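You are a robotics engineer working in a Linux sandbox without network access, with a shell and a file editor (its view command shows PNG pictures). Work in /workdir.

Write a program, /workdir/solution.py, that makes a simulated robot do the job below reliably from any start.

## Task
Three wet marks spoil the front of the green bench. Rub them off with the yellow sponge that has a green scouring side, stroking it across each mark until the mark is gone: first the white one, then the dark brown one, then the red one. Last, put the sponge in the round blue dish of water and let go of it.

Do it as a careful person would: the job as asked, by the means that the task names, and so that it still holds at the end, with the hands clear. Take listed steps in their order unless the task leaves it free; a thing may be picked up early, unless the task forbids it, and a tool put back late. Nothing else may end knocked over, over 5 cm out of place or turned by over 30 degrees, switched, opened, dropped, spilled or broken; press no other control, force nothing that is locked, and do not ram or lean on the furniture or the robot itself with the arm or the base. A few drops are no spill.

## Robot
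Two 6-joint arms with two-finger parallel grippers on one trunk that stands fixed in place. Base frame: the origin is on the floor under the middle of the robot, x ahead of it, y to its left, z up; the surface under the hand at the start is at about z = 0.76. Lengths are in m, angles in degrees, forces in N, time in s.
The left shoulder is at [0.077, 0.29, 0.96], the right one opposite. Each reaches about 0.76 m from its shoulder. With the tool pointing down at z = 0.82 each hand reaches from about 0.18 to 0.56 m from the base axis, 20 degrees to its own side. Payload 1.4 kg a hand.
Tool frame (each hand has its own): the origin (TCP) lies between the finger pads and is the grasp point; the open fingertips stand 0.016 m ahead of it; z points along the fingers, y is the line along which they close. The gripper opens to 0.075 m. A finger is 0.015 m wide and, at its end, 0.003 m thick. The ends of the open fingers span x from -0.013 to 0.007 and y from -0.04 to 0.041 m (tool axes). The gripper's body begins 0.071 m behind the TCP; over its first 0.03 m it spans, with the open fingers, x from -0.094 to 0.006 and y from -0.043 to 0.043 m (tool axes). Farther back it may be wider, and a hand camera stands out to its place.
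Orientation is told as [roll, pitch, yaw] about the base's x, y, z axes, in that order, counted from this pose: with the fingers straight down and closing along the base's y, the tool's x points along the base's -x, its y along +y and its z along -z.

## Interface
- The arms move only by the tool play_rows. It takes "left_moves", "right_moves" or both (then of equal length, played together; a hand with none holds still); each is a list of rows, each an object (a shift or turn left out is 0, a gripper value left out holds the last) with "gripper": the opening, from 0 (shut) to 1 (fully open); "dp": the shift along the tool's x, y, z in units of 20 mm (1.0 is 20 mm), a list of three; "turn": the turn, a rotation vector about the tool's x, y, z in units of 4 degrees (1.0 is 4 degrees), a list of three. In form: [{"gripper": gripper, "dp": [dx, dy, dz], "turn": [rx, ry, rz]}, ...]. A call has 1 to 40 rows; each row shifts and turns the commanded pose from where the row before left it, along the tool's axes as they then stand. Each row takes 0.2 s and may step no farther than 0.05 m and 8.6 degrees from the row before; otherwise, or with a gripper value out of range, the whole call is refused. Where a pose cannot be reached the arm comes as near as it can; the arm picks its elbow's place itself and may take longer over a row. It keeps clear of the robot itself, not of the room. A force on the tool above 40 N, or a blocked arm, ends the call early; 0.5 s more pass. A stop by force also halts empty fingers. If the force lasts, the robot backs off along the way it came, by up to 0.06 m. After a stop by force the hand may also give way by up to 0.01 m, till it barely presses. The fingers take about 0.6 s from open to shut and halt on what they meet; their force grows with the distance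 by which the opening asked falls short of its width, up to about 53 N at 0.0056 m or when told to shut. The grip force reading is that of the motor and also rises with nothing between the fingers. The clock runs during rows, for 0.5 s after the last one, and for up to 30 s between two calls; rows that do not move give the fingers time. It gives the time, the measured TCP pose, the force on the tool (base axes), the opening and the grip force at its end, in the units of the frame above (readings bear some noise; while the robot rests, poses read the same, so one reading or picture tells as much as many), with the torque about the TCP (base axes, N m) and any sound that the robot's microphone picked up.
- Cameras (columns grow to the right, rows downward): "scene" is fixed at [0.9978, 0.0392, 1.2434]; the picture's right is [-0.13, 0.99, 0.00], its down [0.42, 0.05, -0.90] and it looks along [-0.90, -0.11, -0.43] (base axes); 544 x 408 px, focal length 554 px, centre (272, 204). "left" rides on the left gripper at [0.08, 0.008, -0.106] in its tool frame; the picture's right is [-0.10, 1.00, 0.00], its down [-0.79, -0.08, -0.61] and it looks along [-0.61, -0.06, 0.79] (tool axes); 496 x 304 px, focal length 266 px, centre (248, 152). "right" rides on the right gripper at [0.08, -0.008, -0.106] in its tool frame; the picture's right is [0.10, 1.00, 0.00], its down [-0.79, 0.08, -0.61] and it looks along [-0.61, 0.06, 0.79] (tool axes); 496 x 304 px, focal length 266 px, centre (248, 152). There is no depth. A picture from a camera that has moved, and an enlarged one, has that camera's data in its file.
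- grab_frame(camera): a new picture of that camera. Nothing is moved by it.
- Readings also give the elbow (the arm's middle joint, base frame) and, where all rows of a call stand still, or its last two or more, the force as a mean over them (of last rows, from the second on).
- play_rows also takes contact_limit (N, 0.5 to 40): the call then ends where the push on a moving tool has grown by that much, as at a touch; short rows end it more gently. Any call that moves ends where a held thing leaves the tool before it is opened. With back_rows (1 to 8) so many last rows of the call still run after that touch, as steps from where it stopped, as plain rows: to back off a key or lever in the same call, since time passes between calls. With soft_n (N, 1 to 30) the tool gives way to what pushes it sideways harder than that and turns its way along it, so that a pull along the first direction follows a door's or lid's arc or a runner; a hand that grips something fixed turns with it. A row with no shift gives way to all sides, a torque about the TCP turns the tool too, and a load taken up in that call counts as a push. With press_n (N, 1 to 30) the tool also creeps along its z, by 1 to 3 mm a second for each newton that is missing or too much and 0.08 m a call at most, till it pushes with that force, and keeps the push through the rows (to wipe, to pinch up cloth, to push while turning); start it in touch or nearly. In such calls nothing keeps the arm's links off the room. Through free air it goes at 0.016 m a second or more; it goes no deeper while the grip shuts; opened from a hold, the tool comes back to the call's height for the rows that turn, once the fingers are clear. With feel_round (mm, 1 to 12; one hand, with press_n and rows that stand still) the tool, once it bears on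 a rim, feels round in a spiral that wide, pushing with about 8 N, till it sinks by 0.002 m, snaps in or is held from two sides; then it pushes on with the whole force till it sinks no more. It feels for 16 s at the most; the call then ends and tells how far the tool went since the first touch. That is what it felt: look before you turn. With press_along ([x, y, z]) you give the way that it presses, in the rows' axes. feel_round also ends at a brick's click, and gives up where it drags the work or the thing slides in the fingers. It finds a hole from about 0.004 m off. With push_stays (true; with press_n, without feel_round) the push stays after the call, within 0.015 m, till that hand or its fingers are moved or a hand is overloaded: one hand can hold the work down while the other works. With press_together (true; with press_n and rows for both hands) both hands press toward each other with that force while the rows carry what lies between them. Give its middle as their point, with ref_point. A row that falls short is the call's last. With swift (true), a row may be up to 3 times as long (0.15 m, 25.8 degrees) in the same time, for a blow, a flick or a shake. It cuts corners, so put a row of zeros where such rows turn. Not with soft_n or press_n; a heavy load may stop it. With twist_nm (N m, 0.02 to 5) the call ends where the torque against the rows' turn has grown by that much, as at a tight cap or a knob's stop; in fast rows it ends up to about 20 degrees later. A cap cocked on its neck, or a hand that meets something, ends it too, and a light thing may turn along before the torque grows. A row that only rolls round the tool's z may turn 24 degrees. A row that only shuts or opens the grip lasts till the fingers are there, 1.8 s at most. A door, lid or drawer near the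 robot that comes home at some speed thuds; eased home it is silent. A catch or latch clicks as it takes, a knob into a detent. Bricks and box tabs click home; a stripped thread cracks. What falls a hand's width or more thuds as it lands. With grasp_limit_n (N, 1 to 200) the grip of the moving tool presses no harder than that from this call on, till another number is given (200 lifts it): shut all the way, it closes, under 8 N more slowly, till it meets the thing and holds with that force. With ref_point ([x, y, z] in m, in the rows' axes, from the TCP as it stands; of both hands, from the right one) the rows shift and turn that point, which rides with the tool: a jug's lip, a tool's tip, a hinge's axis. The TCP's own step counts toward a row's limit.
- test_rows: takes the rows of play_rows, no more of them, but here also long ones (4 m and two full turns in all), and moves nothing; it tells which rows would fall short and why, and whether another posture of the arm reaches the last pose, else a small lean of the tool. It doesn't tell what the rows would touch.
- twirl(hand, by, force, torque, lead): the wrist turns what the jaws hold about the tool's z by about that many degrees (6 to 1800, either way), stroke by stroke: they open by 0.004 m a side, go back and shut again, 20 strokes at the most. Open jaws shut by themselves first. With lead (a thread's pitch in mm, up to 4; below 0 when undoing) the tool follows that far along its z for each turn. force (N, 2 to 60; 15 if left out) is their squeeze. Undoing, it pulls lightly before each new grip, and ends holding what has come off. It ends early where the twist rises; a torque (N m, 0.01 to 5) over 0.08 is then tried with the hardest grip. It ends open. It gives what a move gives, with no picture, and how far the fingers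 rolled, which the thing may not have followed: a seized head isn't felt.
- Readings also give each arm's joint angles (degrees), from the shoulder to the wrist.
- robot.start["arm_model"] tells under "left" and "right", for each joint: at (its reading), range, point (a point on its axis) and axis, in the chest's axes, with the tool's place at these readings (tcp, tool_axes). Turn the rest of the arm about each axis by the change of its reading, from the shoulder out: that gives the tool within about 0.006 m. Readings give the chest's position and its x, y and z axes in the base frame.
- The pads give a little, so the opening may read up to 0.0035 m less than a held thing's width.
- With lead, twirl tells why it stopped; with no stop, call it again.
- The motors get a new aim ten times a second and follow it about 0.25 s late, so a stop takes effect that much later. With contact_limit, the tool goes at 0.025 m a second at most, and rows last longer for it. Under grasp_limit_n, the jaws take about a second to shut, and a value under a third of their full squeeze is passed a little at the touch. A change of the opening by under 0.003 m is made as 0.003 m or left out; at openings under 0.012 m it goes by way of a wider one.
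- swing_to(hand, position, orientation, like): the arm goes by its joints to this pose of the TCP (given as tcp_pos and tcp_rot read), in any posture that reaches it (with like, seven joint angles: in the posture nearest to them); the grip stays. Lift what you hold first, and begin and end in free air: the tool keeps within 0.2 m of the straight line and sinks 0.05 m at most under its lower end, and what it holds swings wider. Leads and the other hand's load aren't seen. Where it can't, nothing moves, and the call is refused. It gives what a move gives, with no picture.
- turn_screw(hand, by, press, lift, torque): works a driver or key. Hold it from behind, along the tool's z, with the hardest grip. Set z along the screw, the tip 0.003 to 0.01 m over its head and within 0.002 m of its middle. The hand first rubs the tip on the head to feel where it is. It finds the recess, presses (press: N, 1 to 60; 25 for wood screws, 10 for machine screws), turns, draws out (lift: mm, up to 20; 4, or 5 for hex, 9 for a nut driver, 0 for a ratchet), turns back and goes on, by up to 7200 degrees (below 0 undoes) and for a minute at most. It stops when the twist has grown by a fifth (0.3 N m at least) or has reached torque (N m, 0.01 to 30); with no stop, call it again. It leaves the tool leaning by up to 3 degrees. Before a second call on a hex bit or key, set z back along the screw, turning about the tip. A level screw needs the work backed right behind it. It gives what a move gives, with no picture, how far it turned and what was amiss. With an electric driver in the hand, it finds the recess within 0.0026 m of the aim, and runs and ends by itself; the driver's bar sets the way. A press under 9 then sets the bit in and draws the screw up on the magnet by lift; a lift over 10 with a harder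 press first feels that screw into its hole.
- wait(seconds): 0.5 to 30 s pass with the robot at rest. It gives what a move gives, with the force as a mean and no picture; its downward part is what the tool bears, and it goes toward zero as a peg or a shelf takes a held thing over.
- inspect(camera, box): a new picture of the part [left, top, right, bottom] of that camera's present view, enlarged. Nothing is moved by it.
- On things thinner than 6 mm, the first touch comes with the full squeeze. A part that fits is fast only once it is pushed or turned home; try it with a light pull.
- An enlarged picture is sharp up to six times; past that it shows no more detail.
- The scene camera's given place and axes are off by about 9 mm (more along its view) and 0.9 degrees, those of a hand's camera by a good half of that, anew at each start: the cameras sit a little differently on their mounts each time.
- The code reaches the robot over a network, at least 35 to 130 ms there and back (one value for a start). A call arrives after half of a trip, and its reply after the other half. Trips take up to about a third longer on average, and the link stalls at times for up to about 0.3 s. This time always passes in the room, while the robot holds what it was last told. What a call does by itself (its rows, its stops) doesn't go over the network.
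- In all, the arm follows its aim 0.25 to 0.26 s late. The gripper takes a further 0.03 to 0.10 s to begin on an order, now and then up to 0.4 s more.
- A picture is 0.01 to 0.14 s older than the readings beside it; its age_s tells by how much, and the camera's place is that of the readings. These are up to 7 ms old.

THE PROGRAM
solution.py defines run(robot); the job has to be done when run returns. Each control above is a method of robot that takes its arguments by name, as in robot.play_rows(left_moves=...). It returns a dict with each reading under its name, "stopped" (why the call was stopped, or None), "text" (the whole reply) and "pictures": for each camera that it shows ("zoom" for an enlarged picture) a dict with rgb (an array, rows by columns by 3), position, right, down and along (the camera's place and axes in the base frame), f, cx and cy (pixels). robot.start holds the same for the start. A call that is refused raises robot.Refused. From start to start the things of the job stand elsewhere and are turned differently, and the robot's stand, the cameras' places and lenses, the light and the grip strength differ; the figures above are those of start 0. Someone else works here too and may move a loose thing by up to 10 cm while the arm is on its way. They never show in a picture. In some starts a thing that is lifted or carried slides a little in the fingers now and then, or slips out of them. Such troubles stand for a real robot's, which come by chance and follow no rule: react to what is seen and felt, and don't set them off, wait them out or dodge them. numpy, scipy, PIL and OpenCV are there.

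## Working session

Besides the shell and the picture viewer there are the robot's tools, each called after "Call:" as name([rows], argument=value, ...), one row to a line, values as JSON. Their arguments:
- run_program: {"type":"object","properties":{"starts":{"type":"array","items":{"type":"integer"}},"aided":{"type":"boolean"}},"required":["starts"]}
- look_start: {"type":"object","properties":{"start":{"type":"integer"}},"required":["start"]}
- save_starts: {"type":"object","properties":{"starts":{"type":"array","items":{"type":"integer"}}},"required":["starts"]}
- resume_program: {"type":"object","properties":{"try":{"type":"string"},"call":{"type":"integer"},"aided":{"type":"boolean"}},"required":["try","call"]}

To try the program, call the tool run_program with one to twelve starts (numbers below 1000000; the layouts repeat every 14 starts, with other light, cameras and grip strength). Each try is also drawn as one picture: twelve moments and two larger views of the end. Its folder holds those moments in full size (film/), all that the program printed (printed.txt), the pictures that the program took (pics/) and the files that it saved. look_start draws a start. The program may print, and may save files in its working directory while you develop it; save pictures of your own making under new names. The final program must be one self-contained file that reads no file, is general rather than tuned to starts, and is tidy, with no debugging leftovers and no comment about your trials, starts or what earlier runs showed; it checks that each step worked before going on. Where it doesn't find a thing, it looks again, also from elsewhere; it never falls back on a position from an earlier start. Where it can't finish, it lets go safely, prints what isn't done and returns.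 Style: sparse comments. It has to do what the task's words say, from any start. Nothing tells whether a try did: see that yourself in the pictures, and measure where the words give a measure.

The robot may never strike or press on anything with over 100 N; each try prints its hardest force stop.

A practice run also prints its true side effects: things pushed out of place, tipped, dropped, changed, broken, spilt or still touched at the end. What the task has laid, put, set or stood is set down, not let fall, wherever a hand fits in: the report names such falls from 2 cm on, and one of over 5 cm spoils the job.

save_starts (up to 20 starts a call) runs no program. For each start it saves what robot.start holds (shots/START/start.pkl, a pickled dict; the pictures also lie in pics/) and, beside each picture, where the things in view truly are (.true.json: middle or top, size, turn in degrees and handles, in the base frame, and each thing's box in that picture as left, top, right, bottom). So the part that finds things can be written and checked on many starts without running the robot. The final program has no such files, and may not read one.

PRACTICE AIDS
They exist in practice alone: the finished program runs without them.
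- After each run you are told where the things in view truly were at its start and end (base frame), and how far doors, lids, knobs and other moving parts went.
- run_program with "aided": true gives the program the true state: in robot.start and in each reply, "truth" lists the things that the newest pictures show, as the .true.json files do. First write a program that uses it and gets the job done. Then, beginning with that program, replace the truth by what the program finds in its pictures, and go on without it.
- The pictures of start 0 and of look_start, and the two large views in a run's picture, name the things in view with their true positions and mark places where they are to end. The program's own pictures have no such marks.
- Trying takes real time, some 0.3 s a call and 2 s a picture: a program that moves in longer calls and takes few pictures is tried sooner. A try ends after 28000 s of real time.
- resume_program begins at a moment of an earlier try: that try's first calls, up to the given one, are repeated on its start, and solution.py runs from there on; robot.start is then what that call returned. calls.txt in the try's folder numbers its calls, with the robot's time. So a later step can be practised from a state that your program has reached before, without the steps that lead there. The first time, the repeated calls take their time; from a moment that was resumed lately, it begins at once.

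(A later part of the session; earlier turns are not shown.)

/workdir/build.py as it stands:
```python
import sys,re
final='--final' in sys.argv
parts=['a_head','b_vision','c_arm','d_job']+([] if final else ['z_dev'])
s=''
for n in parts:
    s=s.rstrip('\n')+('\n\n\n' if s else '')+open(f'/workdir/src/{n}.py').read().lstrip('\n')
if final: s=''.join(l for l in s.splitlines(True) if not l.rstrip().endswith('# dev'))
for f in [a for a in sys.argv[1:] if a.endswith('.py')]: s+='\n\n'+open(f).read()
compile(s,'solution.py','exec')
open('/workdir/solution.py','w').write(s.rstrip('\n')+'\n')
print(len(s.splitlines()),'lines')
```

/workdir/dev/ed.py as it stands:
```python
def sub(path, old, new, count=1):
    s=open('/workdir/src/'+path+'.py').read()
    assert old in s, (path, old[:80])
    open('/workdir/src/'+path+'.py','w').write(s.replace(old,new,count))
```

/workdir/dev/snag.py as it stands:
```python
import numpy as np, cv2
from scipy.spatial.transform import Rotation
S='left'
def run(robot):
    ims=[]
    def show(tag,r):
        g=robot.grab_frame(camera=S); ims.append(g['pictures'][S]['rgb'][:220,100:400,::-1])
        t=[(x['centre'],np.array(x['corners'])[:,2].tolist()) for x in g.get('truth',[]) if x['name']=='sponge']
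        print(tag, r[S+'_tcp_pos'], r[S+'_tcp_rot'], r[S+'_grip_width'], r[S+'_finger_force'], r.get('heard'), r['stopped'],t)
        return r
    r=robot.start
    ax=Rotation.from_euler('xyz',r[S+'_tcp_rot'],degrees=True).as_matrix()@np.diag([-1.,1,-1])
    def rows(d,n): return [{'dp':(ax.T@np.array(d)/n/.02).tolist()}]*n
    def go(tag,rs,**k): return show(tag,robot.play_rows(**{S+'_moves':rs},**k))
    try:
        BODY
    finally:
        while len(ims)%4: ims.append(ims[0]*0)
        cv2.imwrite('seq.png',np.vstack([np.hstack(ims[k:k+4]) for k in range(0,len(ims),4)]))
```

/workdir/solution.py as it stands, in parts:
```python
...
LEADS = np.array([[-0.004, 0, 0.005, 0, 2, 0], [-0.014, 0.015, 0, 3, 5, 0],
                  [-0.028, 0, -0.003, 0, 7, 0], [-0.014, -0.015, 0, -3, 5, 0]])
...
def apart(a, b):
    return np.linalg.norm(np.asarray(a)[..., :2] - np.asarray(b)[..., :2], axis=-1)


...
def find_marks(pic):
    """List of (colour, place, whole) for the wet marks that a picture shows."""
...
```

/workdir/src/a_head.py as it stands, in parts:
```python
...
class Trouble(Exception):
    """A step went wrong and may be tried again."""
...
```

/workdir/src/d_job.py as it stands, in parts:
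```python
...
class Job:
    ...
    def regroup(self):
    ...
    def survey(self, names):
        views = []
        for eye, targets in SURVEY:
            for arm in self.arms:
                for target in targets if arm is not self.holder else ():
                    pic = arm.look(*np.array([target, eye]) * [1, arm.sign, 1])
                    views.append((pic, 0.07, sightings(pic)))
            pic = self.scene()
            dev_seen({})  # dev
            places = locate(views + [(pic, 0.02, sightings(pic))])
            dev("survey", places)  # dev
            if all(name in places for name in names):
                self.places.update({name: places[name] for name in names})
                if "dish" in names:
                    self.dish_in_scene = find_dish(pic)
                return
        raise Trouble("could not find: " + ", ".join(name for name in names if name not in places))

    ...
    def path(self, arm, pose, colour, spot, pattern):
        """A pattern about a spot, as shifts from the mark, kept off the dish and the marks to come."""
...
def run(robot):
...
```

```bash
cd /workdir && cat dev/res.py; cat dev/mk.sh
```

```text
import sys,pickle,cv2,numpy as np,json,glob
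sys.path.insert(0,'/workdir'); import solution as S
from PIL import Image
def series():
    for d in sys.argv[2:]:
        L=pickle.load(open(f'runs/{d}/log.pkl','rb'))['patches']
        for col in S.ORDER:
            P=[(pic,S.Patch(pic,(lo[0],lo[0]+.1995,lo[1],lo[1]+.1995),.001)) for n,c,pic,lo,hi in L if c==col][:3]
            if P: yield d,col,P
rows=[]
for d,col,P in series():
    ims=[]
    C=[cv2.GaussianBlur(p.contrast(.05),(0,0),.8) for _,p in P]
    for k in range(3):
        k=min(k,len(P)-1)
        ims.append(P[k][1].redraw(P[k][0]['rgb'])[...,::-1])
        ims.append(((C[k]*600+128).clip(0,255)*P[k][1].free[...,None]).astype(np.uint8)[...,::-1])
        if k: ims.append((((C[k]-C[k-1])*1200+128).clip(0,255)*P[k][1].free[...,None]).astype(np.uint8)[...,::-1])
    rows.append(np.hstack(ims))
cv2.imwrite(sys.argv[1],np.vstack(rows))
#!/bin/bash
python - "$1" <<'P'
import sys
s=open('/workdir/dev/snag.py').read().replace('BODY',sys.argv[1].replace('\n','\n        '))
open('/workdir/solution.py','w').write(s)
P
```

```bash
cd /workdir && python - <<'EOF'
import sys; sys.path.insert(0,'/workdir/dev')
from ed import sub
sub('d_job','''        raise Trouble("could not find: "''','''        self.setbacks += 3
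        raise Trouble("could not find: "''')
import json
st=[l for l in open('runs/034_start231/states.txt') if l.startswith('228 ')][0].split(' ',1)[1]
open('/tmp/resume.py','w').write('''
STATE = %r
_init = Job.__init__
def init(self, robot):
    _init(self, robot)
    s = json.loads(STATE)
    self.todo, self.places, self.rubbed = s["todo"], {k: np.array(v) for k, v in s["places"].items()}, s["rubbed"]
    for arm, a in zip(self.arms, s["arms"]):
        arm.bias, arm.tilt, arm.floor, arm.held_at = np.array(a["bias"]), a["tilt"], a["floor"], np.array(a["held_at"])
        arm.tips = [np.array(t) for t in a["tips"]]
    self.holder = self.arms[0]
    self.regroup()
Job.__init__ = init
''' % st)
EOF
python build.py /tmp/resume.py
```

```text
1424 lines
```

Call:
resume_program(try="034_start231", call=227, aided=true)

```text
start 231: the program ran to its end; ended at 417 s after 130 calls; force stops 0; side effects: none; picture: runs/036_start231/film.png
truly, at the start (base frame, m): sponge middle [0.504, 0.185, 0.776]; blue water dish middle [0.391, -0.133, 0.787], turned -170.0 degrees
truly, at the end (base frame, m): sponge middle [0.388, -0.139, 0.78]; blue water dish middle [0.393, -0.135, 0.787], turned -170.0 degrees
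setback: the sponge lay badly for taking
setback: the sponge lay badly for taking
done: dish
```

```bash
cd /workdir && python build.py --final && grep -n -i -E "dev|truth|open\(|pickle" solution.py; awk 'length>110{print FILENAME":"NR": "length}' solution.py; python -m pyflakes solution.py 2>&1 | head; python - <<'EOF'
import ast,re,collections
src=open('/workdir/solution.py').read()
t=ast.parse(src)
names=collections.Counter(re.findall(r'[A-Za-z_]\w*',src))
for n in ast.walk(t):
    if isinstance(n,(ast.FunctionDef,ast.ClassDef)) and names[n.name]<2: print('unused',n.name)
    if isinstance(n,ast.Name) and isinstance(n.ctx,ast.Store) and names[n.id]<2: print('unused var',n.id)
    if isinstance(n,ast.Attribute) and isinstance(n.ctx,ast.Store) and len(re.findall(r'\.'+n.attr+r'\b',src))<2: print('unused attr',n.attr)
EOF
tail -12 solution.py; grep -c "" solution.py
```

```text
1317 lines
solution.py:914: 115
solution.py:1172: 113
solution.py:1269: 114
python3.13: No module named pyflakes
unused __call__
        nearer = min(self.arms, key=lambda arm: apart(arm.pose, self.places["dish"]))
        nearer.park()
        watch, dish = self.watch_dish(self.other(nearer))
        return lies_in_dish(watch.zoom(), dish)


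def run(robot):
    job = Job(robot)
    job.do()
    job.leave()
    if job.todo:
        print("not done:", ", ".join(job.todo))
1317
```

```bash
cd /workdir && python - <<'EOF'
import sys; sys.path.insert(0,'/workdir/dev')
from ed import sub
sub('d_job','''                ease -= 0.02 * sum(apart(p, pose) < 0.03 and np.abs(p - pose).max() < 8 for p in arm.failed_grasps)
''','''                ease -= sum(0.02 for p in arm.failed_grasps
                            if apart(p, pose) < 0.03 and np.abs(p - pose).max() < 8)
''')
sub('d_job','''                seen = [p for name, p, _ in find_marks(watch.whole) if name == colour and apart(p, place) < 0.12]
''','''                seen = [p for name, p, _ in find_marks(watch.whole)
                        if name == colour and apart(p, place) < 0.12]
''')
sub('d_job','''        lead[:] = lead.clip(LEADS[kind] - [0.012, 0.012, 0, 2, 2, 0], LEADS[kind] + [0.012, 0.012, 0.02, 2, 2, 0])
''','''        lead[:] = lead.clip(LEADS[kind] - [0.012, 0.012, 0, 2, 2, 0],
                            LEADS[kind] + [0.012, 0.012, 0.02, 2, 2, 0])
''')
sub('c_arm','''        try:
            reply = self.robot.play_rows(**{self.side + "_moves": rows})
        except self.robot.Refused as refusal:
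            raise Trouble(f"a move was refused ({refusal})") from refusal
''','''        reply = self.robot.play_rows(**{self.side + "_moves": rows})
''')
sub('d_job','''        self.setbacks = self.in_vain = 0
''','''        self.setbacks = self.in_vain = 0
        self.troubles = (Trouble, robot.Refused, ValueError, cv2.error)
''')
sub('d_job','except Trouble as trouble:','except self.troubles as trouble:')
sub('d_job','''                with suppress(Trouble):
                    self.touch_down''','''                with suppress(*self.troubles):
                    self.touch_down''')
sub('d_job','''            with suppress(Trouble):
                action()''','''            with suppress(*self.troubles):
                action()''')
EOF
python build.py --final && awk 'length>110{print FILENAME":"NR": "length}' solution.py; cp solution.py final_v1.py
```

```text
1318 lines
```

Call:
run_program(starts=[1008,1009,1010,1011,1012,1013,1014])

```text
start 1008: the program ran to its end; ended at 385 s after 323 calls; force stops 0; side effects: none; picture: runs/037_start1008/film.png
truly, at the start (base frame, m): sponge middle [0.444, 0.137, 0.776]; blue water dish middle [0.368, -0.168, 0.787], turned 0.0 degrees
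truly, at the end (base frame, m): sponge middle [0.372, -0.169, 0.78]; blue water dish middle [0.368, -0.169, 0.787], turned 0.0 degrees
done: white
done: brown
done: red
done: dish

start 1009: the program ran to its end; ended at 353 s after 320 calls; force stops 2, the hardest at 41 N; side effects: none; picture: runs/037_start1009/film.png
truly, at the start (base frame, m): sponge middle [0.448, 0.219, 0.776]; blue water dish middle [0.351, -0.161, 0.787], turned 25.0 degrees
truly, at the end (base frame, m): sponge middle [0.353, -0.168, 0.78]; blue water dish middle [0.353, -0.165, 0.787], turned 25.0 degrees
done: white
done: brown
done: red
done: dish

start 1010: the program ran to its end; ended at 398 s after 321 calls; force stops 0; side effects: none; picture: runs/037_start1010/film.png
truly, at the start (base frame, m): sponge middle [0.342, 0.136, 0.776]; blue water dish middle [0.585, -0.218, 0.787], turned 24.0 degrees; steel strip middle [0.418, 0.341, 0.761], turned 102.0 degrees; steel strip middle [0.396, 0.374, 0.761], turned 94.0 degrees; steel strip middle [0.431, 0.36, 0.761], turned 109.0 degrees; steel strip middle [0.38, 0.398, 0.761], turned 81.0 degrees; steel strip middle [0.451, 0.386, 0.761], turned 115.0 degrees
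truly, at the end (base frame, m): sponge middle [0.585, -0.208, 0.78]; blue water dish middle [0.585, -0.218, 0.787], turned 24.0 degrees; steel strip middle [0.38, 0.398, 0.761], turned 81.0 degrees; steel strip middle [0.396, 0.374, 0.761], turned 94.0 degrees; steel strip middle [0.418, 0.341, 0.761], turned 102.0 degrees; steel strip middle [0.431, 0.36, 0.761], turned 109.0 degrees; steel strip middle [0.451, 0.386, 0.761], turned 115.0 degrees; perforated coating rack middle [0.079, 0.693, 1.189], turned -43.0 degrees; steel strip middle [0.523, 0.391, 0.761], turned 37.0 degrees
done: white
done: brown
done: red
done: dish

start 1011: the program ran to its end; ended at 368 s after 296 calls; force stops 1, the hardest at 40 N; side effects: none; picture: runs/037_start1011/film.png
truly, at the start (base frame, m): sponge middle [0.445, 0.256, 0.776]; blue water dish middle [0.395, -0.204, 0.787], turned 124.0 degrees; steel strip middle [0.636, 0.346, 0.761], turned 57.0 degrees; steel strip middle [0.659, 0.349, 0.761], turned 64.0 degrees; steel strip middle [0.65, 0.413, 0.761], turned 36.0 degrees
truly, at the end (base frame, m): sponge middle [0.408, -0.203, 0.78]; blue water dish middle [0.397, -0.208, 0.787], turned 124.0 degrees
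done: white
done: brown
done: red
done: dish

start 1012: the program ran to its end; ended at 401 s after 331 calls; force stops 0; side effects: none; picture: runs/037_start1012/film.png
truly, at the start (base frame, m): sponge middle [0.566, 0.155, 0.776]; blue water dish middle [0.496, -0.307, 0.787], turned 79.0 degrees
truly, at the end (base frame, m): sponge middle [0.499, -0.305, 0.78]; blue water dish middle [0.502, -0.307, 0.787], turned 79.0 degrees
done: white
done: brown
done: red
done: dish

start 1013: the program ran to its end; ended at 397 s after 336 calls; force stops 0; side effects: none; picture: runs/037_start1013/film.png
truly, at the start (base frame, m): sponge middle [0.511, 0.193, 0.776]; blue water dish middle [0.465, -0.211, 0.787], turned 89.0 degrees
truly, at the end (base frame, m): sponge middle [0.462, -0.204, 0.78]; blue water dish middle [0.466, -0.211, 0.787], turned 89.0 degrees
done: white
done: brown
done: red
done: dish

start 1014: the program ran to its end; ended at 597 s after 484 calls; force stops 3, the hardest at 40 N; side effects: none; picture: runs/037_start1014/film.png
truly, at the start (base frame, m): sponge middle [0.486, 0.213, 0.776]; blue water dish middle [0.457, -0.235, 0.787], turned 154.0 degrees
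truly, at the end (base frame, m): sponge middle [0.46, -0.228, 0.78]; blue water dish middle [0.457, -0.235, 0.787], turned 154.0 degrees
done: white
done: brown
done: red
done: dish
```

```bash
cd /workdir && ls runs/037_start1009 runs/037_start1009/film; ls runs/037_start1009/pics | wc -l;  ls runs/037_start1009/pics | head -30; for s in 1009 1011 1014; do echo == $s; grep -n -i -E "stop|force" runs/037_start$s/calls.txt | cut -c1-220 | head; done; head -5 runs/037_start1009/calls.txt
```

```text
runs/037_start1009:
calls.txt
film
film.png
pics
printed.txt
solution.py

runs/037_start1009/film:
00_0s.png
01_13s.png
02_47s.png
03_69s.png
04_85s.png
05_102s.png
06_145s.png
07_174s.png
08_209s.png
09_259s.png
10_322s.png
11_353s.png
188
000_left.json
000_left.png
000_right.json
000_right.png
000_scene.json
000_scene.png
002_left.json
002_left.png
004_left.json
004_left.png
007_right.json
007_right.png
009_right.json
009_right.png
010_scene.json
010_scene.png
011_scene.json
011_scene.png
016_left.json
016_left.png
018_left.json
018_left.png
020_left.json
020_left.png
023_left.json
023_left.png
025_left.json
025_left.png
028_left.json
028_left.png
== 1009
== 1011
== 1014
1 2.2 s play_rows
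2 2.2 s grab_frame
3 3.9 s play_rows
4 4.0 s grab_frame
5 5.7 s play_rows
```

View /workdir/runs/037_start1014/film.png

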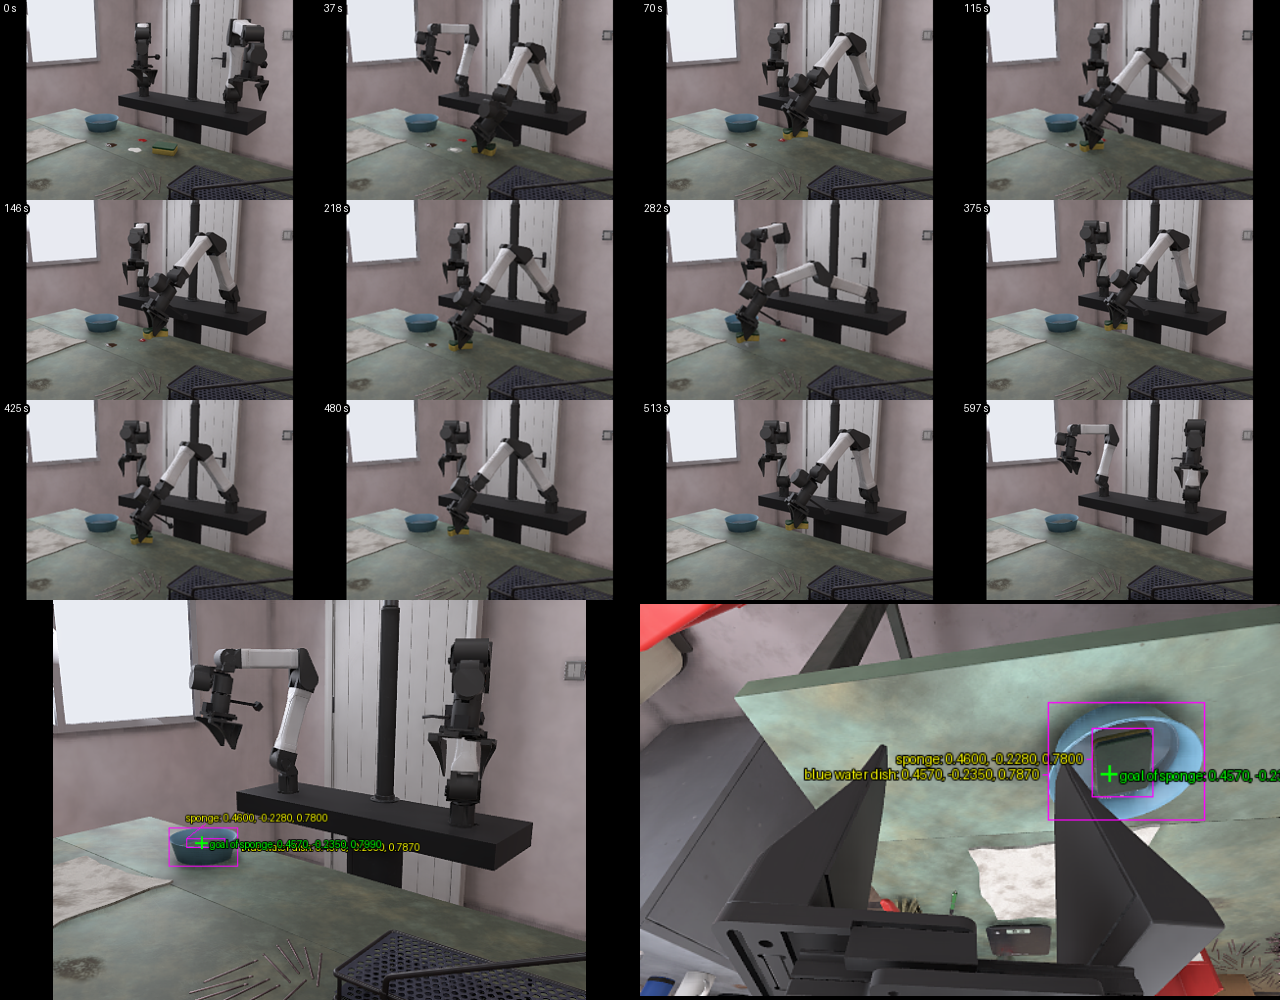

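```bash
cd /workdir && cat runs/037_start1009/pics/$(ls runs/037_start1009/pics | grep zoom | grep json | head -1); echo; ls runs/037_start1009/pics | grep png | tr '\n' ' '; grep -c . runs/037_start1009/calls.txt; cp -r runs/037_start1009/solution.py /tmp/sol037.py; python build.py
```

```text
{"position": [0.3552, -0.1715, 1.1051], "right": [-0.8972, 0.4395, -0.0434], "down": [0.1733, 0.4406, 0.8808], "along": [0.4063, 0.7827, -0.4716], "f": 572.4, "cx": 262.0, "cy": 308.3, "age_s": 0.091}
000_left.png 000_right.png 000_scene.png 002_left.png 004_left.png 007_right.png 009_right.png 010_scene.png 011_scene.png 016_left.png 018_left.png 020_left.png 023_left.png 025_left.png 028_left.png 030_left.png 034_left.png 036_left.png 040_right.png 042_right.png 043_zoom.png 046_zoom.png 048_zoom.png 055_zoom.png 065_zoom.png 066_scene.png 068_zoom.png 070_zoom.png 077_zoom.png 088_zoom.png 089_scene.png 091_zoom.png 093_zoom.png 100_zoom.png 111_zoom.png 112_scene.png 115_zoom.png 117_zoom.png 125_zoom.png 138_zoom.png 139_scene.png 140_left.png 143_right.png 144_zoom.png 146_zoom.png 148_zoom.png 155_zoom.png 165_zoom.png 166_scene.png 168_zoom.png 174_zoom.png 187_zoom.png 188_scene.png 189_left.png 192_right.png 194_right.png 195_zoom.png 197_zoom.png 199_zoom.png 207_zoom.png 216_zoom.png 217_scene.png 219_zoom.png 221_zoom.png 227_zoom.png 237_zoom.png 238_scene.png 241_zoom.png 244_zoom.png 253_zoom.png 265_zoom.png 266_scene.png 269_zoom.png 272_zoom.png 274_zoom.png 282_zoom.png 293_zoom.png 294_scene.png 297_zoom.png 303_zoom.png 317_zoom.png 318_scene.png 319_left.png 322_scene.png 324_right.png 326_zoom.png 327_zoom.png 329_zoom.png 331_zoom.png 332_scene.png 344_left.png 346_left.png 351_right.png 352_zoom.png 320
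1410 lines
```

Call:
run_program(starts=[1009,1011,1014], aided=true)

```text
start 1009: the program ran to its end; ended at 272 s after 252 calls; force stops 0; side effects: none; picture: runs/038_start1009/film.png
truly, at the start (base frame, m): sponge middle [0.448, 0.219, 0.776]; blue water dish middle [0.351, -0.161, 0.787], turned 25.0 degrees
truly, at the end (base frame, m): sponge middle [0.351, -0.17, 0.78]; blue water dish middle [0.352, -0.162, 0.787], turned 25.0 degrees
done: white
done: brown
done: red
done: dish

start 1011: the program ran to its end; ended at 387 s after 328 calls; force stops 1, the hardest at 40 N; side effects: none; picture: runs/038_start1011/film.png
truly, at the start (base frame, m): sponge middle [0.445, 0.256, 0.776]; blue water dish middle [0.395, -0.204, 0.787], turned 124.0 degrees; steel strip middle [0.636, 0.346, 0.761], turned 57.0 degrees; steel strip middle [0.659, 0.349, 0.761], turned 64.0 degrees; steel strip middle [0.65, 0.413, 0.761], turned 36.0 degrees
truly, at the end (base frame, m): sponge middle [0.407, -0.204, 0.78]; blue water dish middle [0.397, -0.208, 0.787], turned 124.0 degrees
done: white
done: brown
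done: red
done: dish

start 1014: the program ran to its end; ended at 558 s after 460 calls; force stops 2, the hardest at 40 N; side effects: none; picture: runs/038_start1014/film.png
truly, at the start (base frame, m): sponge middle [0.486, 0.213, 0.776]; blue water dish middle [0.457, -0.235, 0.787], turned 154.0 degrees
truly, at the end (base frame, m): sponge middle [0.458, -0.23, 0.78]; blue water dish middle [0.457, -0.235, 0.787], turned 154.0 degrees
done: white
done: brown
done: red
done: dish
```

```bash
cd /workdir && for s in 1011 1014; do echo == $s; grep -E "gripped|pick|share" runs/038_start$s/log.txt | cut -c1-250; grep -v -E "servo|lowering|refit|held fit|miss" runs/038_start$s/log.txt | grep -B7 -A4 "passed its limit" | cut -c1-235; done
```

```text
== 1011
[14 15.5] share [('sponge', 'left', 0.0, 11.92), ('white', 'left', 0.0, 0.88), ('brown', 'left', 0.0, 0.0), ('red', 'left', 0.0, 0.0), ('dish', 'left', 0.0, 0.0)]
[14 15.5] pick left flat [0.4459 0.2527 0.7755] 162.19924178082258 0.05 [  0.4459   0.2527   0.7825   0.     -40.     -17.8008]
[27 29.1] gripped left [  0.4466   0.2566   0.7868  -1.1    -40.     -17.2   ] err [0. 0. 0.] 0.0319 10.3 sponge [0.448, 0.257, 0.777] zs [0.765 0.766 0.766 0.765] rel [ 0.0012  0.0008 -0.0098] dish-sponge [-0.053 -0.461]
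[29 30.8] share [('white', 'left', 0.0, 0.88), ('brown', 'left', 0.0, 0.0), ('red', 'left', 0.0, 0.0), ('dish', 'left', 0.0, 0.0)]
[155 180.5] share [('brown', 'left', 0.0, 0.0), ('red', 'left', 0.0, 0.0), ('dish', 'left', 0.0, 0.0)]
[203 236.4] share [('red', 'left', 0.0, 0.0), ('dish', 'left', 0.0, 0.0)]
[278 323.6] share [('dish', 'left', 0.0, 0.0)]
[202 236.4] remains [] 69 False
[203 236.4] share [('red', 'left', 0.0, 0.0), ('dish', 'left', 0.0, 0.0)]
[204 236.4] overlap 0.82 10.7 0.0308
[222 252.3] touch left [  0.4247   0.0808   0.7794  -1.2    -43.4    -30.7   ] err [ 0.0106 -0.0023  0.0167] 0.0312 12.1 sponge [0.427, 0.083, 0.776] zs [0.777 0.765 0.764 0.777] rel [ 0.0009  0.0031 -0.0034] dish-sponge [-0.032 -0.287
[225 256.6] stroke 2 [ 0.0094 -0.0007  0.0225] [ 0.1    -1.9     0.0072] [-0.0349 -0.0032 -0.003   0.07    8.05    0.    ] 11.1 [5.6, -4.8, 1.9] True
[226 259.1] stroke 0 [-0.0049  0.0004  0.0156] [ 0.1     1.2    -0.0928] [-0.0037 -0.0027  0.005  -0.42    1.44    0.    ] 12.8 [-8.4, 3.2, 12.4] True
[227 261.7] stroke 2 [0.0052 0.0006 0.0217] [ 0.1    -0.9    -0.1928] [-0.04   -0.0027 -0.003  -0.      9.      0.    ] 11.9 [3.1, -3.4, 2.1] True
[228 264.3] STOP left stopped in row 10 (left hand): the force on the tool passed its limit at 40 N (the readings are from after the stop); the commanded pose is now the measured one [] [  0.3368   0.1358   0.7581  -1.1    -31.     -30
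[228 264.3] stroke 0 [-0.0253  0.0008  0.0188] [-0.2     3.1    -0.0928] [-0.0003 -0.003   0.005  -0.49    0.6     0.    ] 11.6 [-3.1, 1.1, 5.5] False
[231 267.2] remains [(67, array([-0.0036, -0.0015]))] 1963 True
[241 275.5] touch left [  0.4235   0.0848   0.7788  -1.3    -43.1    -30.9   ] err [ 0.0116 -0.0058  0.0152] 0.0312 13.0 sponge [0.425, 0.086, 0.776] zs [0.777 0.764 0.764 0.777] rel [ 0.0007  0.0018 -0.0028] dish-sponge [-0.03 -0.29]
[244 280.1] stroke 2 [ 0.0113 -0.0015  0.0218] [-0.2    -2.2     0.0072] [-0.04   -0.0031 -0.003  -0.07    9.      0.    ] 11.1 [5.1, -1.3, 3.0] True
== 1014
[14 15.2] share [('sponge', 'left', 0.0, 11.62), ('white', 'left', 0.0, 0.53), ('brown', 'left', 0.0, 0.0), ('red', 'left', 0.0, 0.0), ('dish', 'right', 0.0, 12.1)]
[14 15.2] pick left flat [0.4884 0.2177 0.7755] 111.82751454124997 0.05 [  0.4884   0.2177   0.7825   0.     -40.     -68.1725]
[33 33.2] gripped left [  0.4916   0.2108   0.776    0.4    -37.     -69.9   ] err [0.0007 0.0001 0.0042] 0.0314 12.3 sponge [0.49, 0.213, 0.777] zs [0.765 0.764 0.765 0.765] rel [-0.0026 -0.0007  0.001 ] dish-sponge [-0.033 -0.448]
[35 35.0] share [('white', 'left', 0.0, 0.53), ('brown', 'left', 0.0, 0.0), ('red', 'left', 0.0, 0.0), ('dish', 'right', 0.0, 12.1)]
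[119 139.4] share [('brown', 'left', 0.18, 0.0), ('red', 'left', 0.0, 0.0), ('dish', 'right', 0.0, 11.93)]
[169 204.3] share [('red', 'left', 0.0, 0.0), ('dish', 'right', 0.0, 12.28)]
[367 452.5] share [('dish', 'right', 0.0, 12.1)]
[392 484.4] share [('sponge', 'right', 0.0, 0.0), ('dish', 'right', 0.0, 12.1)]
[392 484.4] pick right flat [ 0.4296 -0.0035  0.7755] 0.688762817746078 0.05 [  0.4296  -0.0035   0.7825   0.     -20.       0.6888]
[407 498.0] gripped right [  0.4345  -0.0045   0.7874   1.     -15.8     -1.2   ] err [0.0007 0.0014 0.006 ] 0.0311 11.0 sponge [0.437, -0.001, 0.777] zs [0.765 0.764 0.764 0.765] rel [ 0.0024  0.0036 -0.0104] dish-sponge [ 0.02  -0.234]
[106 119.7] touch left [  0.5727   0.0912   0.7777   0.2    -38.5    -23.6   ] err [0.0058 0.0001 0.0158] 0.0314 11.8 sponge [0.572, 0.094, 0.777] zs [0.764 0.765 0.765 0.765] rel [-0.0018  0.0023 -0.0007] dish-sponge [-0.115 -0.329]
[109 124.5] stroke 2 [ 0.0036 -0.0008  0.0243] [-0.1    -0.5    -0.2154] [-0.0363 -0.002  -0.003  -0.07    8.47    0.    ] 11.5 [5.9, -3.4, 1.8] True
[110 126.2] stroke 1 [ 0.0056 -0.0008  0.0228] [-0.1     0.     -0.0154] [-0.014  0.015  0.     3.     5.     0.   ] 12.1 [-5.9, -1.5, 5.7] True
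[111 128.4] stroke 0 [-0.0092 -0.0009  0.0237] [-0.5     2.1     0.4846] [-0.0024 -0.0027  0.005  -0.07    0.95    0.    ] 12.7 [-9.5, 3.5, 7.8] True
[112 130.3] stroke 3 [0.0048 0.0052 0.0254] [ 0.     -0.1    -0.1154] [-0.014 -0.015  0.    -3.     5.     0.   ] 11.6 [-3.7, 4.8, 4.6] True
[113 132.5] stroke 2 [ 0.0012 -0.0021  0.0245] [-0.3    -0.3    -0.1154] [-0.0388 -0.0014 -0.003   0.      8.82    0.    ] 12.2 [6.7, -4.2, 2.3] True
[114 133.6] stroke 2 [ 0.0018 -0.0066  0.0237] [-0.6    -0.1    -0.3154] [-0.0397  0.     -0.003   0.21    9.      0.    ] 11.7 [5.2, -5.6, 3.7] True
[115 136.3] STOP left stopped in row 10 (left hand): the force on the tool passed its limit at 40 N (the readings are from after the stop); the commanded pose is now the measured one [] [  0.4865   0.1292   0.7485   0.61   -28.     -23
[115 136.3] stroke 0 [-0.0191 -0.0059  0.027 ] [-0.9     3.6     0.3846] [ 0.004  -0.0021  0.005   0.28    0.      0.    ] 11.5 [-1.2, 0.6, 0.8] False
[118 139.4] remains [] 23 False
[119 139.4] share [('brown', 'left', 0.18, 0.0), ('red', 'left', 0.0, 0.0), ('dish', 'right', 0.0, 11.93)]
[120 139.4] overlap 0.8 10.9 0.0314
--
[254 309.1] stroke 2 [0.0012 0.0003 0.0221] [ 0.3     0.2    -0.4542] [-0.04   -0.0043 -0.003  -0.35    8.72    0.    ] 11.8 [7.0, -4.6, 1.9] True
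[256 312.8] stroke 0 [0.001  0.0011 0.0232] [-0.1     0.5    -0.0542] [ 0.0024 -0.0044  0.016   0.07    0.      0.    ] 12.2 [-4.9, 2.3, 4.6] True
[259 315.9] remains [(22, array([-0.0156,  0.0173]))] 170 False
[269 324.1] touch left [  0.4875   0.0732   0.7754   0.4    -37.9    -33.2   ] err [0.0066 0.0018 0.0142] 0.0316 12.5 sponge [0.486, 0.077, 0.776] zs [0.764 0.764 0.765 0.764] rel [-0.0033  0.0024  0.0006] dish-sponge [-0.029 -0.312]
[272 328.9] stroke 2 [0.0015 0.0015 0.0206] [ 0.2    -0.3    -0.8542] [-0.04   -0.0045 -0.003  -0.56    8.58    0.    ] 12.1 [5.2, -3.5, 2.4] True
[274 332.6] stroke 0 [-0.0017  0.0011  0.0225] [-0.1     0.9     0.3458] [ 0.0018 -0.0051  0.0155  0.14    0.      0.    ] 11.8 [0.3, 1.7, 2.6] True
[275 335.5] stroke 2 [ 0.0013 -0.0004  0.0207] [ 0.1     0.1    -0.6542] [-0.04   -0.0056 -0.003  -0.7     8.79    0.    ] 12.9 [5.4, -3.6, 3.0] True
[277 339.2] STOP left stopped in row 10 (left hand): the force on the tool passed its limit at 40 N (the readings are from after the stop); the commanded pose is now the measured one [] [  0.4029   0.1173   0.7696  -0.3    -28.21   -33
[277 339.2] stroke 0 [-0.0178  0.0007  0.0235] [-0.3     3.      0.4458] [ 0.003  -0.0059  0.015   0.21    0.      0.    ] 11.4 [-2.6, 1.6, 1.5] False
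[280 342.2] remains [(33, array([-0.0119,  0.0091]))] 120 False
[290 350.7] touch left [  0.4729   0.0793   0.7745   0.4    -38.     -33.2   ] err [ 0.0034 -0.0026  0.0179] 0.0316 12.4 sponge [0.472, 0.084, 0.776] zs [0.763 0.764 0.764 0.764] rel [-0.0033  0.0034  0.0015] dish-sponge [-0.015 -0.319
[293 355.2] stroke 2 [ 0.0015 -0.0024  0.0214] [ 0.2    -0.3    -0.4542] [-0.04   -0.0053 -0.003  -0.77    8.72    0.    ] 12.1 [4.9, -1.9, 3.0] True
```

```bash
cd /workdir && cat > dev/check.py <<'EOF'
"""Top-down patches of each mark before and after, from the pics/ folder of any run."""
import sys,glob,json,os,cv2,numpy as np
sys.path.insert(0,'/workdir')
from PIL import Image
def load(p):
    j=json.load(open(p[:-4]+'.json')); d={k:np.array(v) if isinstance(v,list) else v for k,v in j.items()}
    d['rgb']=np.array(Image.open(p).convert('RGB')); return d
def project(pic,P):
    d=P-pic['position']; z=np.maximum(d@pic['along'],1e-3)
    return np.stack([pic['cx']+pic['f']*(d@pic['right'])/z,pic['cy']+pic['f']*(d@pic['down'])/z],-1)
rows=[]
for d in sys.argv[2:]:
    F=sorted(glob.glob(f'runs/{d}/pics/*.png'),key=lambda p:int(os.path.basename(p).split('_')[0]))
    groups=[];cur=[]
    for p in F:
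        if 'zoom' in p: cur.append(p)
        elif 'scene' not in p and cur: groups.append(cur); cur=[]
    if cur: groups.append(cur)
    ims=[]
    for g in groups:
        for p in ([g[0],g[-1]] if len(g)>1 else g):
            pic=load(p); h,w=pic['rgb'].shape[:2]
            if len(g)>4 or p==groups[-1][-1]:
                r=pic['along']+((w/2-pic['cx'])*pic['right']+(h*.56-pic['cy'])*pic['down'])/pic['f']
                c=pic['position']+r*(0.76-pic['position'][2])/r[2]
                x,y=np.meshgrid(np.linspace(-.11,.11,250),np.linspace(-.11,.11,250),indexing='ij')
                uv=(project(pic,np.stack([x+c[0],y+c[1],x*0+.76],-1))-.5).astype(np.float32)
                im=cv2.remap(pic['rgb'],uv[...,0],uv[...,1],cv2.INTER_LINEAR)[...,::-1].copy()
                cv2.putText(im,d[9:]+' '+os.path.basename(p)[:3],(2,14),0,.5,(0,255,255),1); ims.append(im)
    rows.append(ims)
W=max(map(len,rows))
cv2.imwrite(sys.argv[1],np.vstack([np.hstack(r+[r[0]*0]*(W-len(r))) for r in rows]))
EOF
python dev/check.py /tmp/chk.png 037_start1008 037_start1009 037_start1010 037_start1011
```

```text
(no output)
```

View /tmp/chk.png

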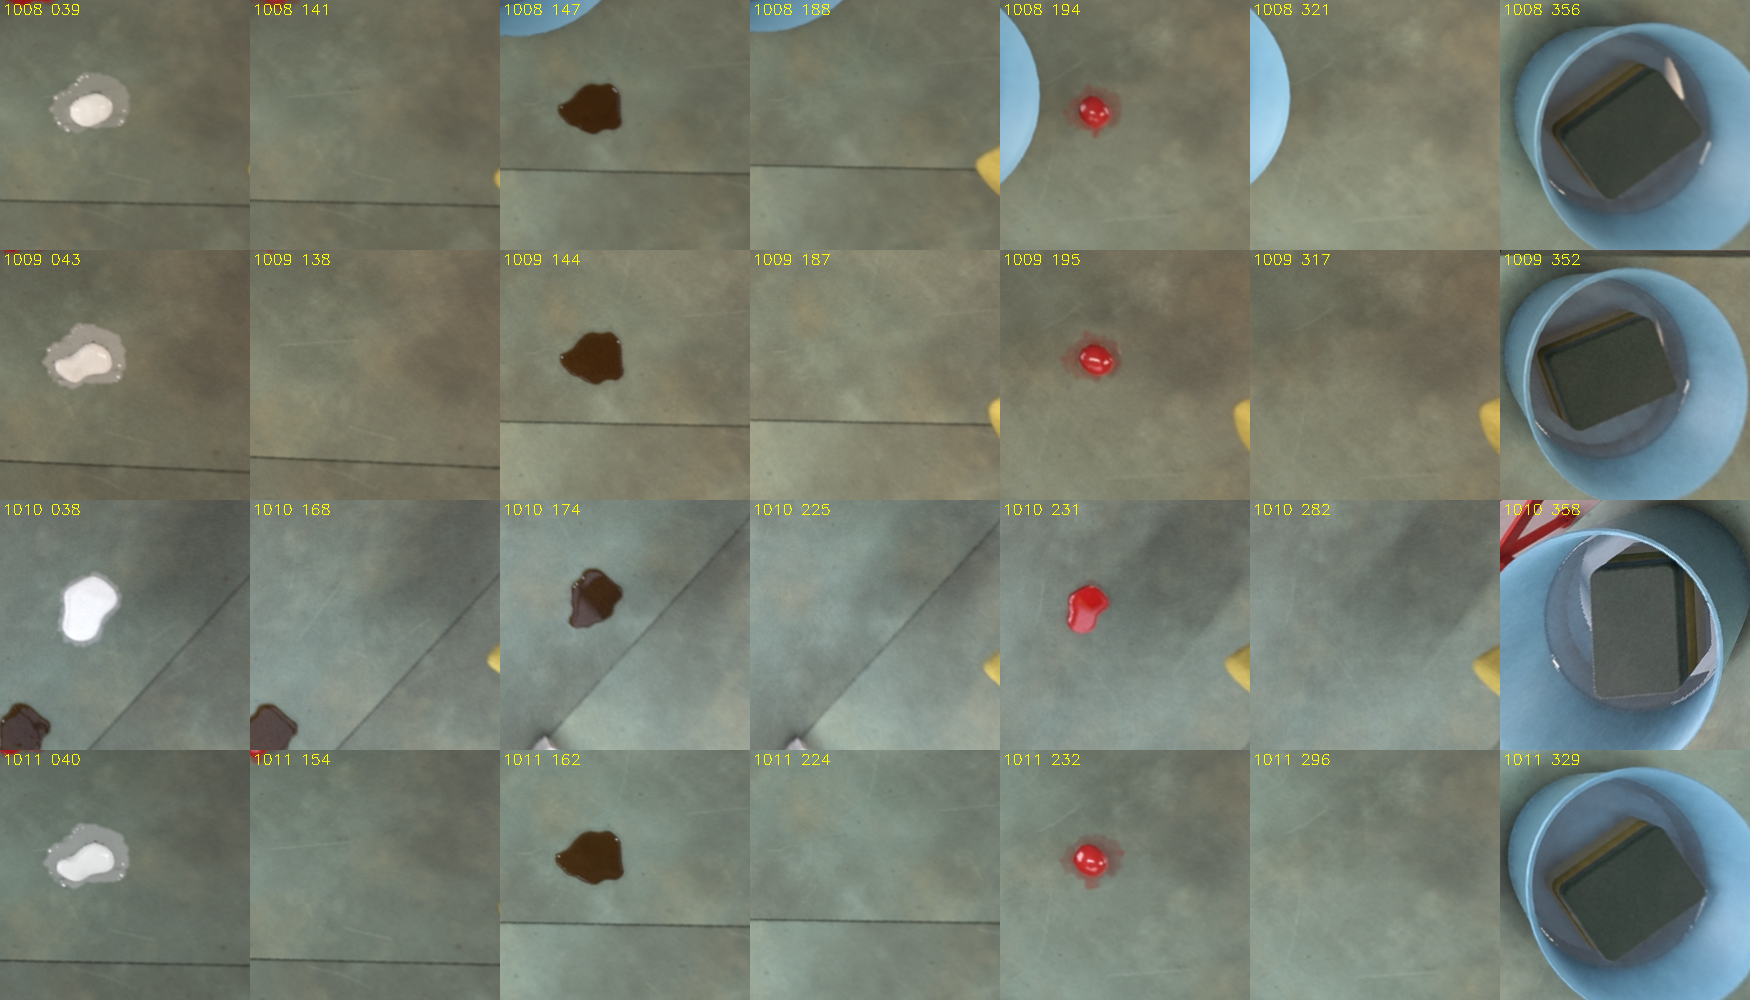

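```bash
cd /workdir && cat > dev/relz.py <<'EOF'
import re,glob,sys,numpy as np
def arrs(l): return [np.array(x.replace(',',' ').split(),float) for x in re.findall(r'\[([-\d\s.,e]+)\]',l)]
G=[];F=[]
for d in sorted(sum((glob.glob('runs/'+p) for p in sys.argv[1:]),[])):
    try: L=open(d+'/log.txt').read().split('\n')
    except: continue
    g=None
    for l in L:
        m=re.search(r'(gripped|touch) (\w+) \[(.*?)\].*rel \[(.*?)\]',l)
        if m:
            pose=np.array(m[3].split(),float); rel=np.array(m[4].split(),float)
            if m[1]=='gripped': g=dict(run=d[5:],side=m[2],tilt=-pose[4],z=pose[2],rel=[rel[2]],fz=[],stops=0,x=pose[:2]); G.append(g)
            elif g: g['rel'].append(rel[2]); r=np.hypot(pose[0]-.077,pose[1]-.29*(1 if m[2]=='left' else -1)); tilt=-pose[4]
        m=re.search(r'stroke 0',l)
        if m and g:
            a=arrs(l); F.append((g['rel'][-1],r,tilt,a[4][2],'False' in l,a[2][1])); g['stops']+='False' in l
R=np.array([[g['rel'][0],g['rel'][-1],g['tilt'],g['z'],len(g['rel'])] for g in G])
print('n',len(R),'rel at grip mean/sd/min/max',(1000*np.r_[R[:,0].mean(),R[:,0].std(),R[:,0].min(),R[:,0].max()]).round(1))
s=R[R[:,4]>3]; print('drift',(1000*np.r_[(s[:,1]-s[:,0]).mean(),(s[:,1]-s[:,0]).std()]).round(1),'last',np.percentile(1000*s[:,1],[0,5,50,95,100]).round(1))
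print('corr read z / rel',np.corrcoef(R[:,3],R[:,0])[0,1], 'true z - read z', (1000*(0.7765-R[:,0]-R[:,3])).mean(), 'sd read',1000*R[:,3].std())
F=np.array(F,float)
for lo,hi in ((-.03,-.012),(-.012,-.009),(-.009,-.006),(-.006,-.003),(-.003,0),(0,.02)):
    for a,b in ((0,.48),(.48,1)):
        s=F[(F[:,0]>=lo)&(F[:,0]<hi)&(F[:,1]>=a)&(F[:,1]<b)]
        if len(s): print(lo,hi,'r',a,b,len(s),'fz>13',(s[:,3]>13).mean().round(3),'stops',s[:,4].sum(),'pitch>3',(s[:,5]>3).mean().round(2))
EOF
python dev/relz.py "02[6-9]_*" "03[0-8]_*"
```

```text
n 93 rel at grip mean/sd/min/max [-10.8   5.8 -27.    1. ]
drift [-0.8  3.9] last [-32.9 -26.8 -10.5  -1.2   3.7]
corr read z / rel -0.7764342864376597 true z - read z -1.252688172043041 sd read 8.573049970799591
-0.03 -0.012 r 0 0.48 98 fz>13 0.153 stops 0.0 pitch>3 0.16
-0.03 -0.012 r 0.48 1 289 fz>13 0.017 stops 0.0 pitch>3 0.02
-0.012 -0.009 r 0 0.48 98 fz>13 0.02 stops 2.0 pitch>3 0.13
-0.012 -0.009 r 0.48 1 130 fz>13 0.0 stops 0.0 pitch>3 0.0
-0.009 -0.006 r 0 0.48 56 fz>13 0.054 stops 0.0 pitch>3 0.04
-0.009 -0.006 r 0.48 1 50 fz>13 0.0 stops 0.0 pitch>3 0.0
-0.006 -0.003 r 0 0.48 22 fz>13 0.273 stops 1.0 pitch>3 0.18
-0.006 -0.003 r 0.48 1 46 fz>13 0.0 stops 0.0 pitch>3 0.0
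-0.003 0 r 0 0.48 38 fz>13 0.132 stops 6.0 pitch>3 0.32
-0.003 0 r 0.48 1 52 fz>13 0.0 stops 1.0 pitch>3 0.02
0 0.02 r 0 0.48 26 fz>13 0.154 stops 1.0 pitch>3 0.15
0 0.02 r 0.48 1 36 fz>13 0.0 stops 0.0 pitch>3 0.0
```

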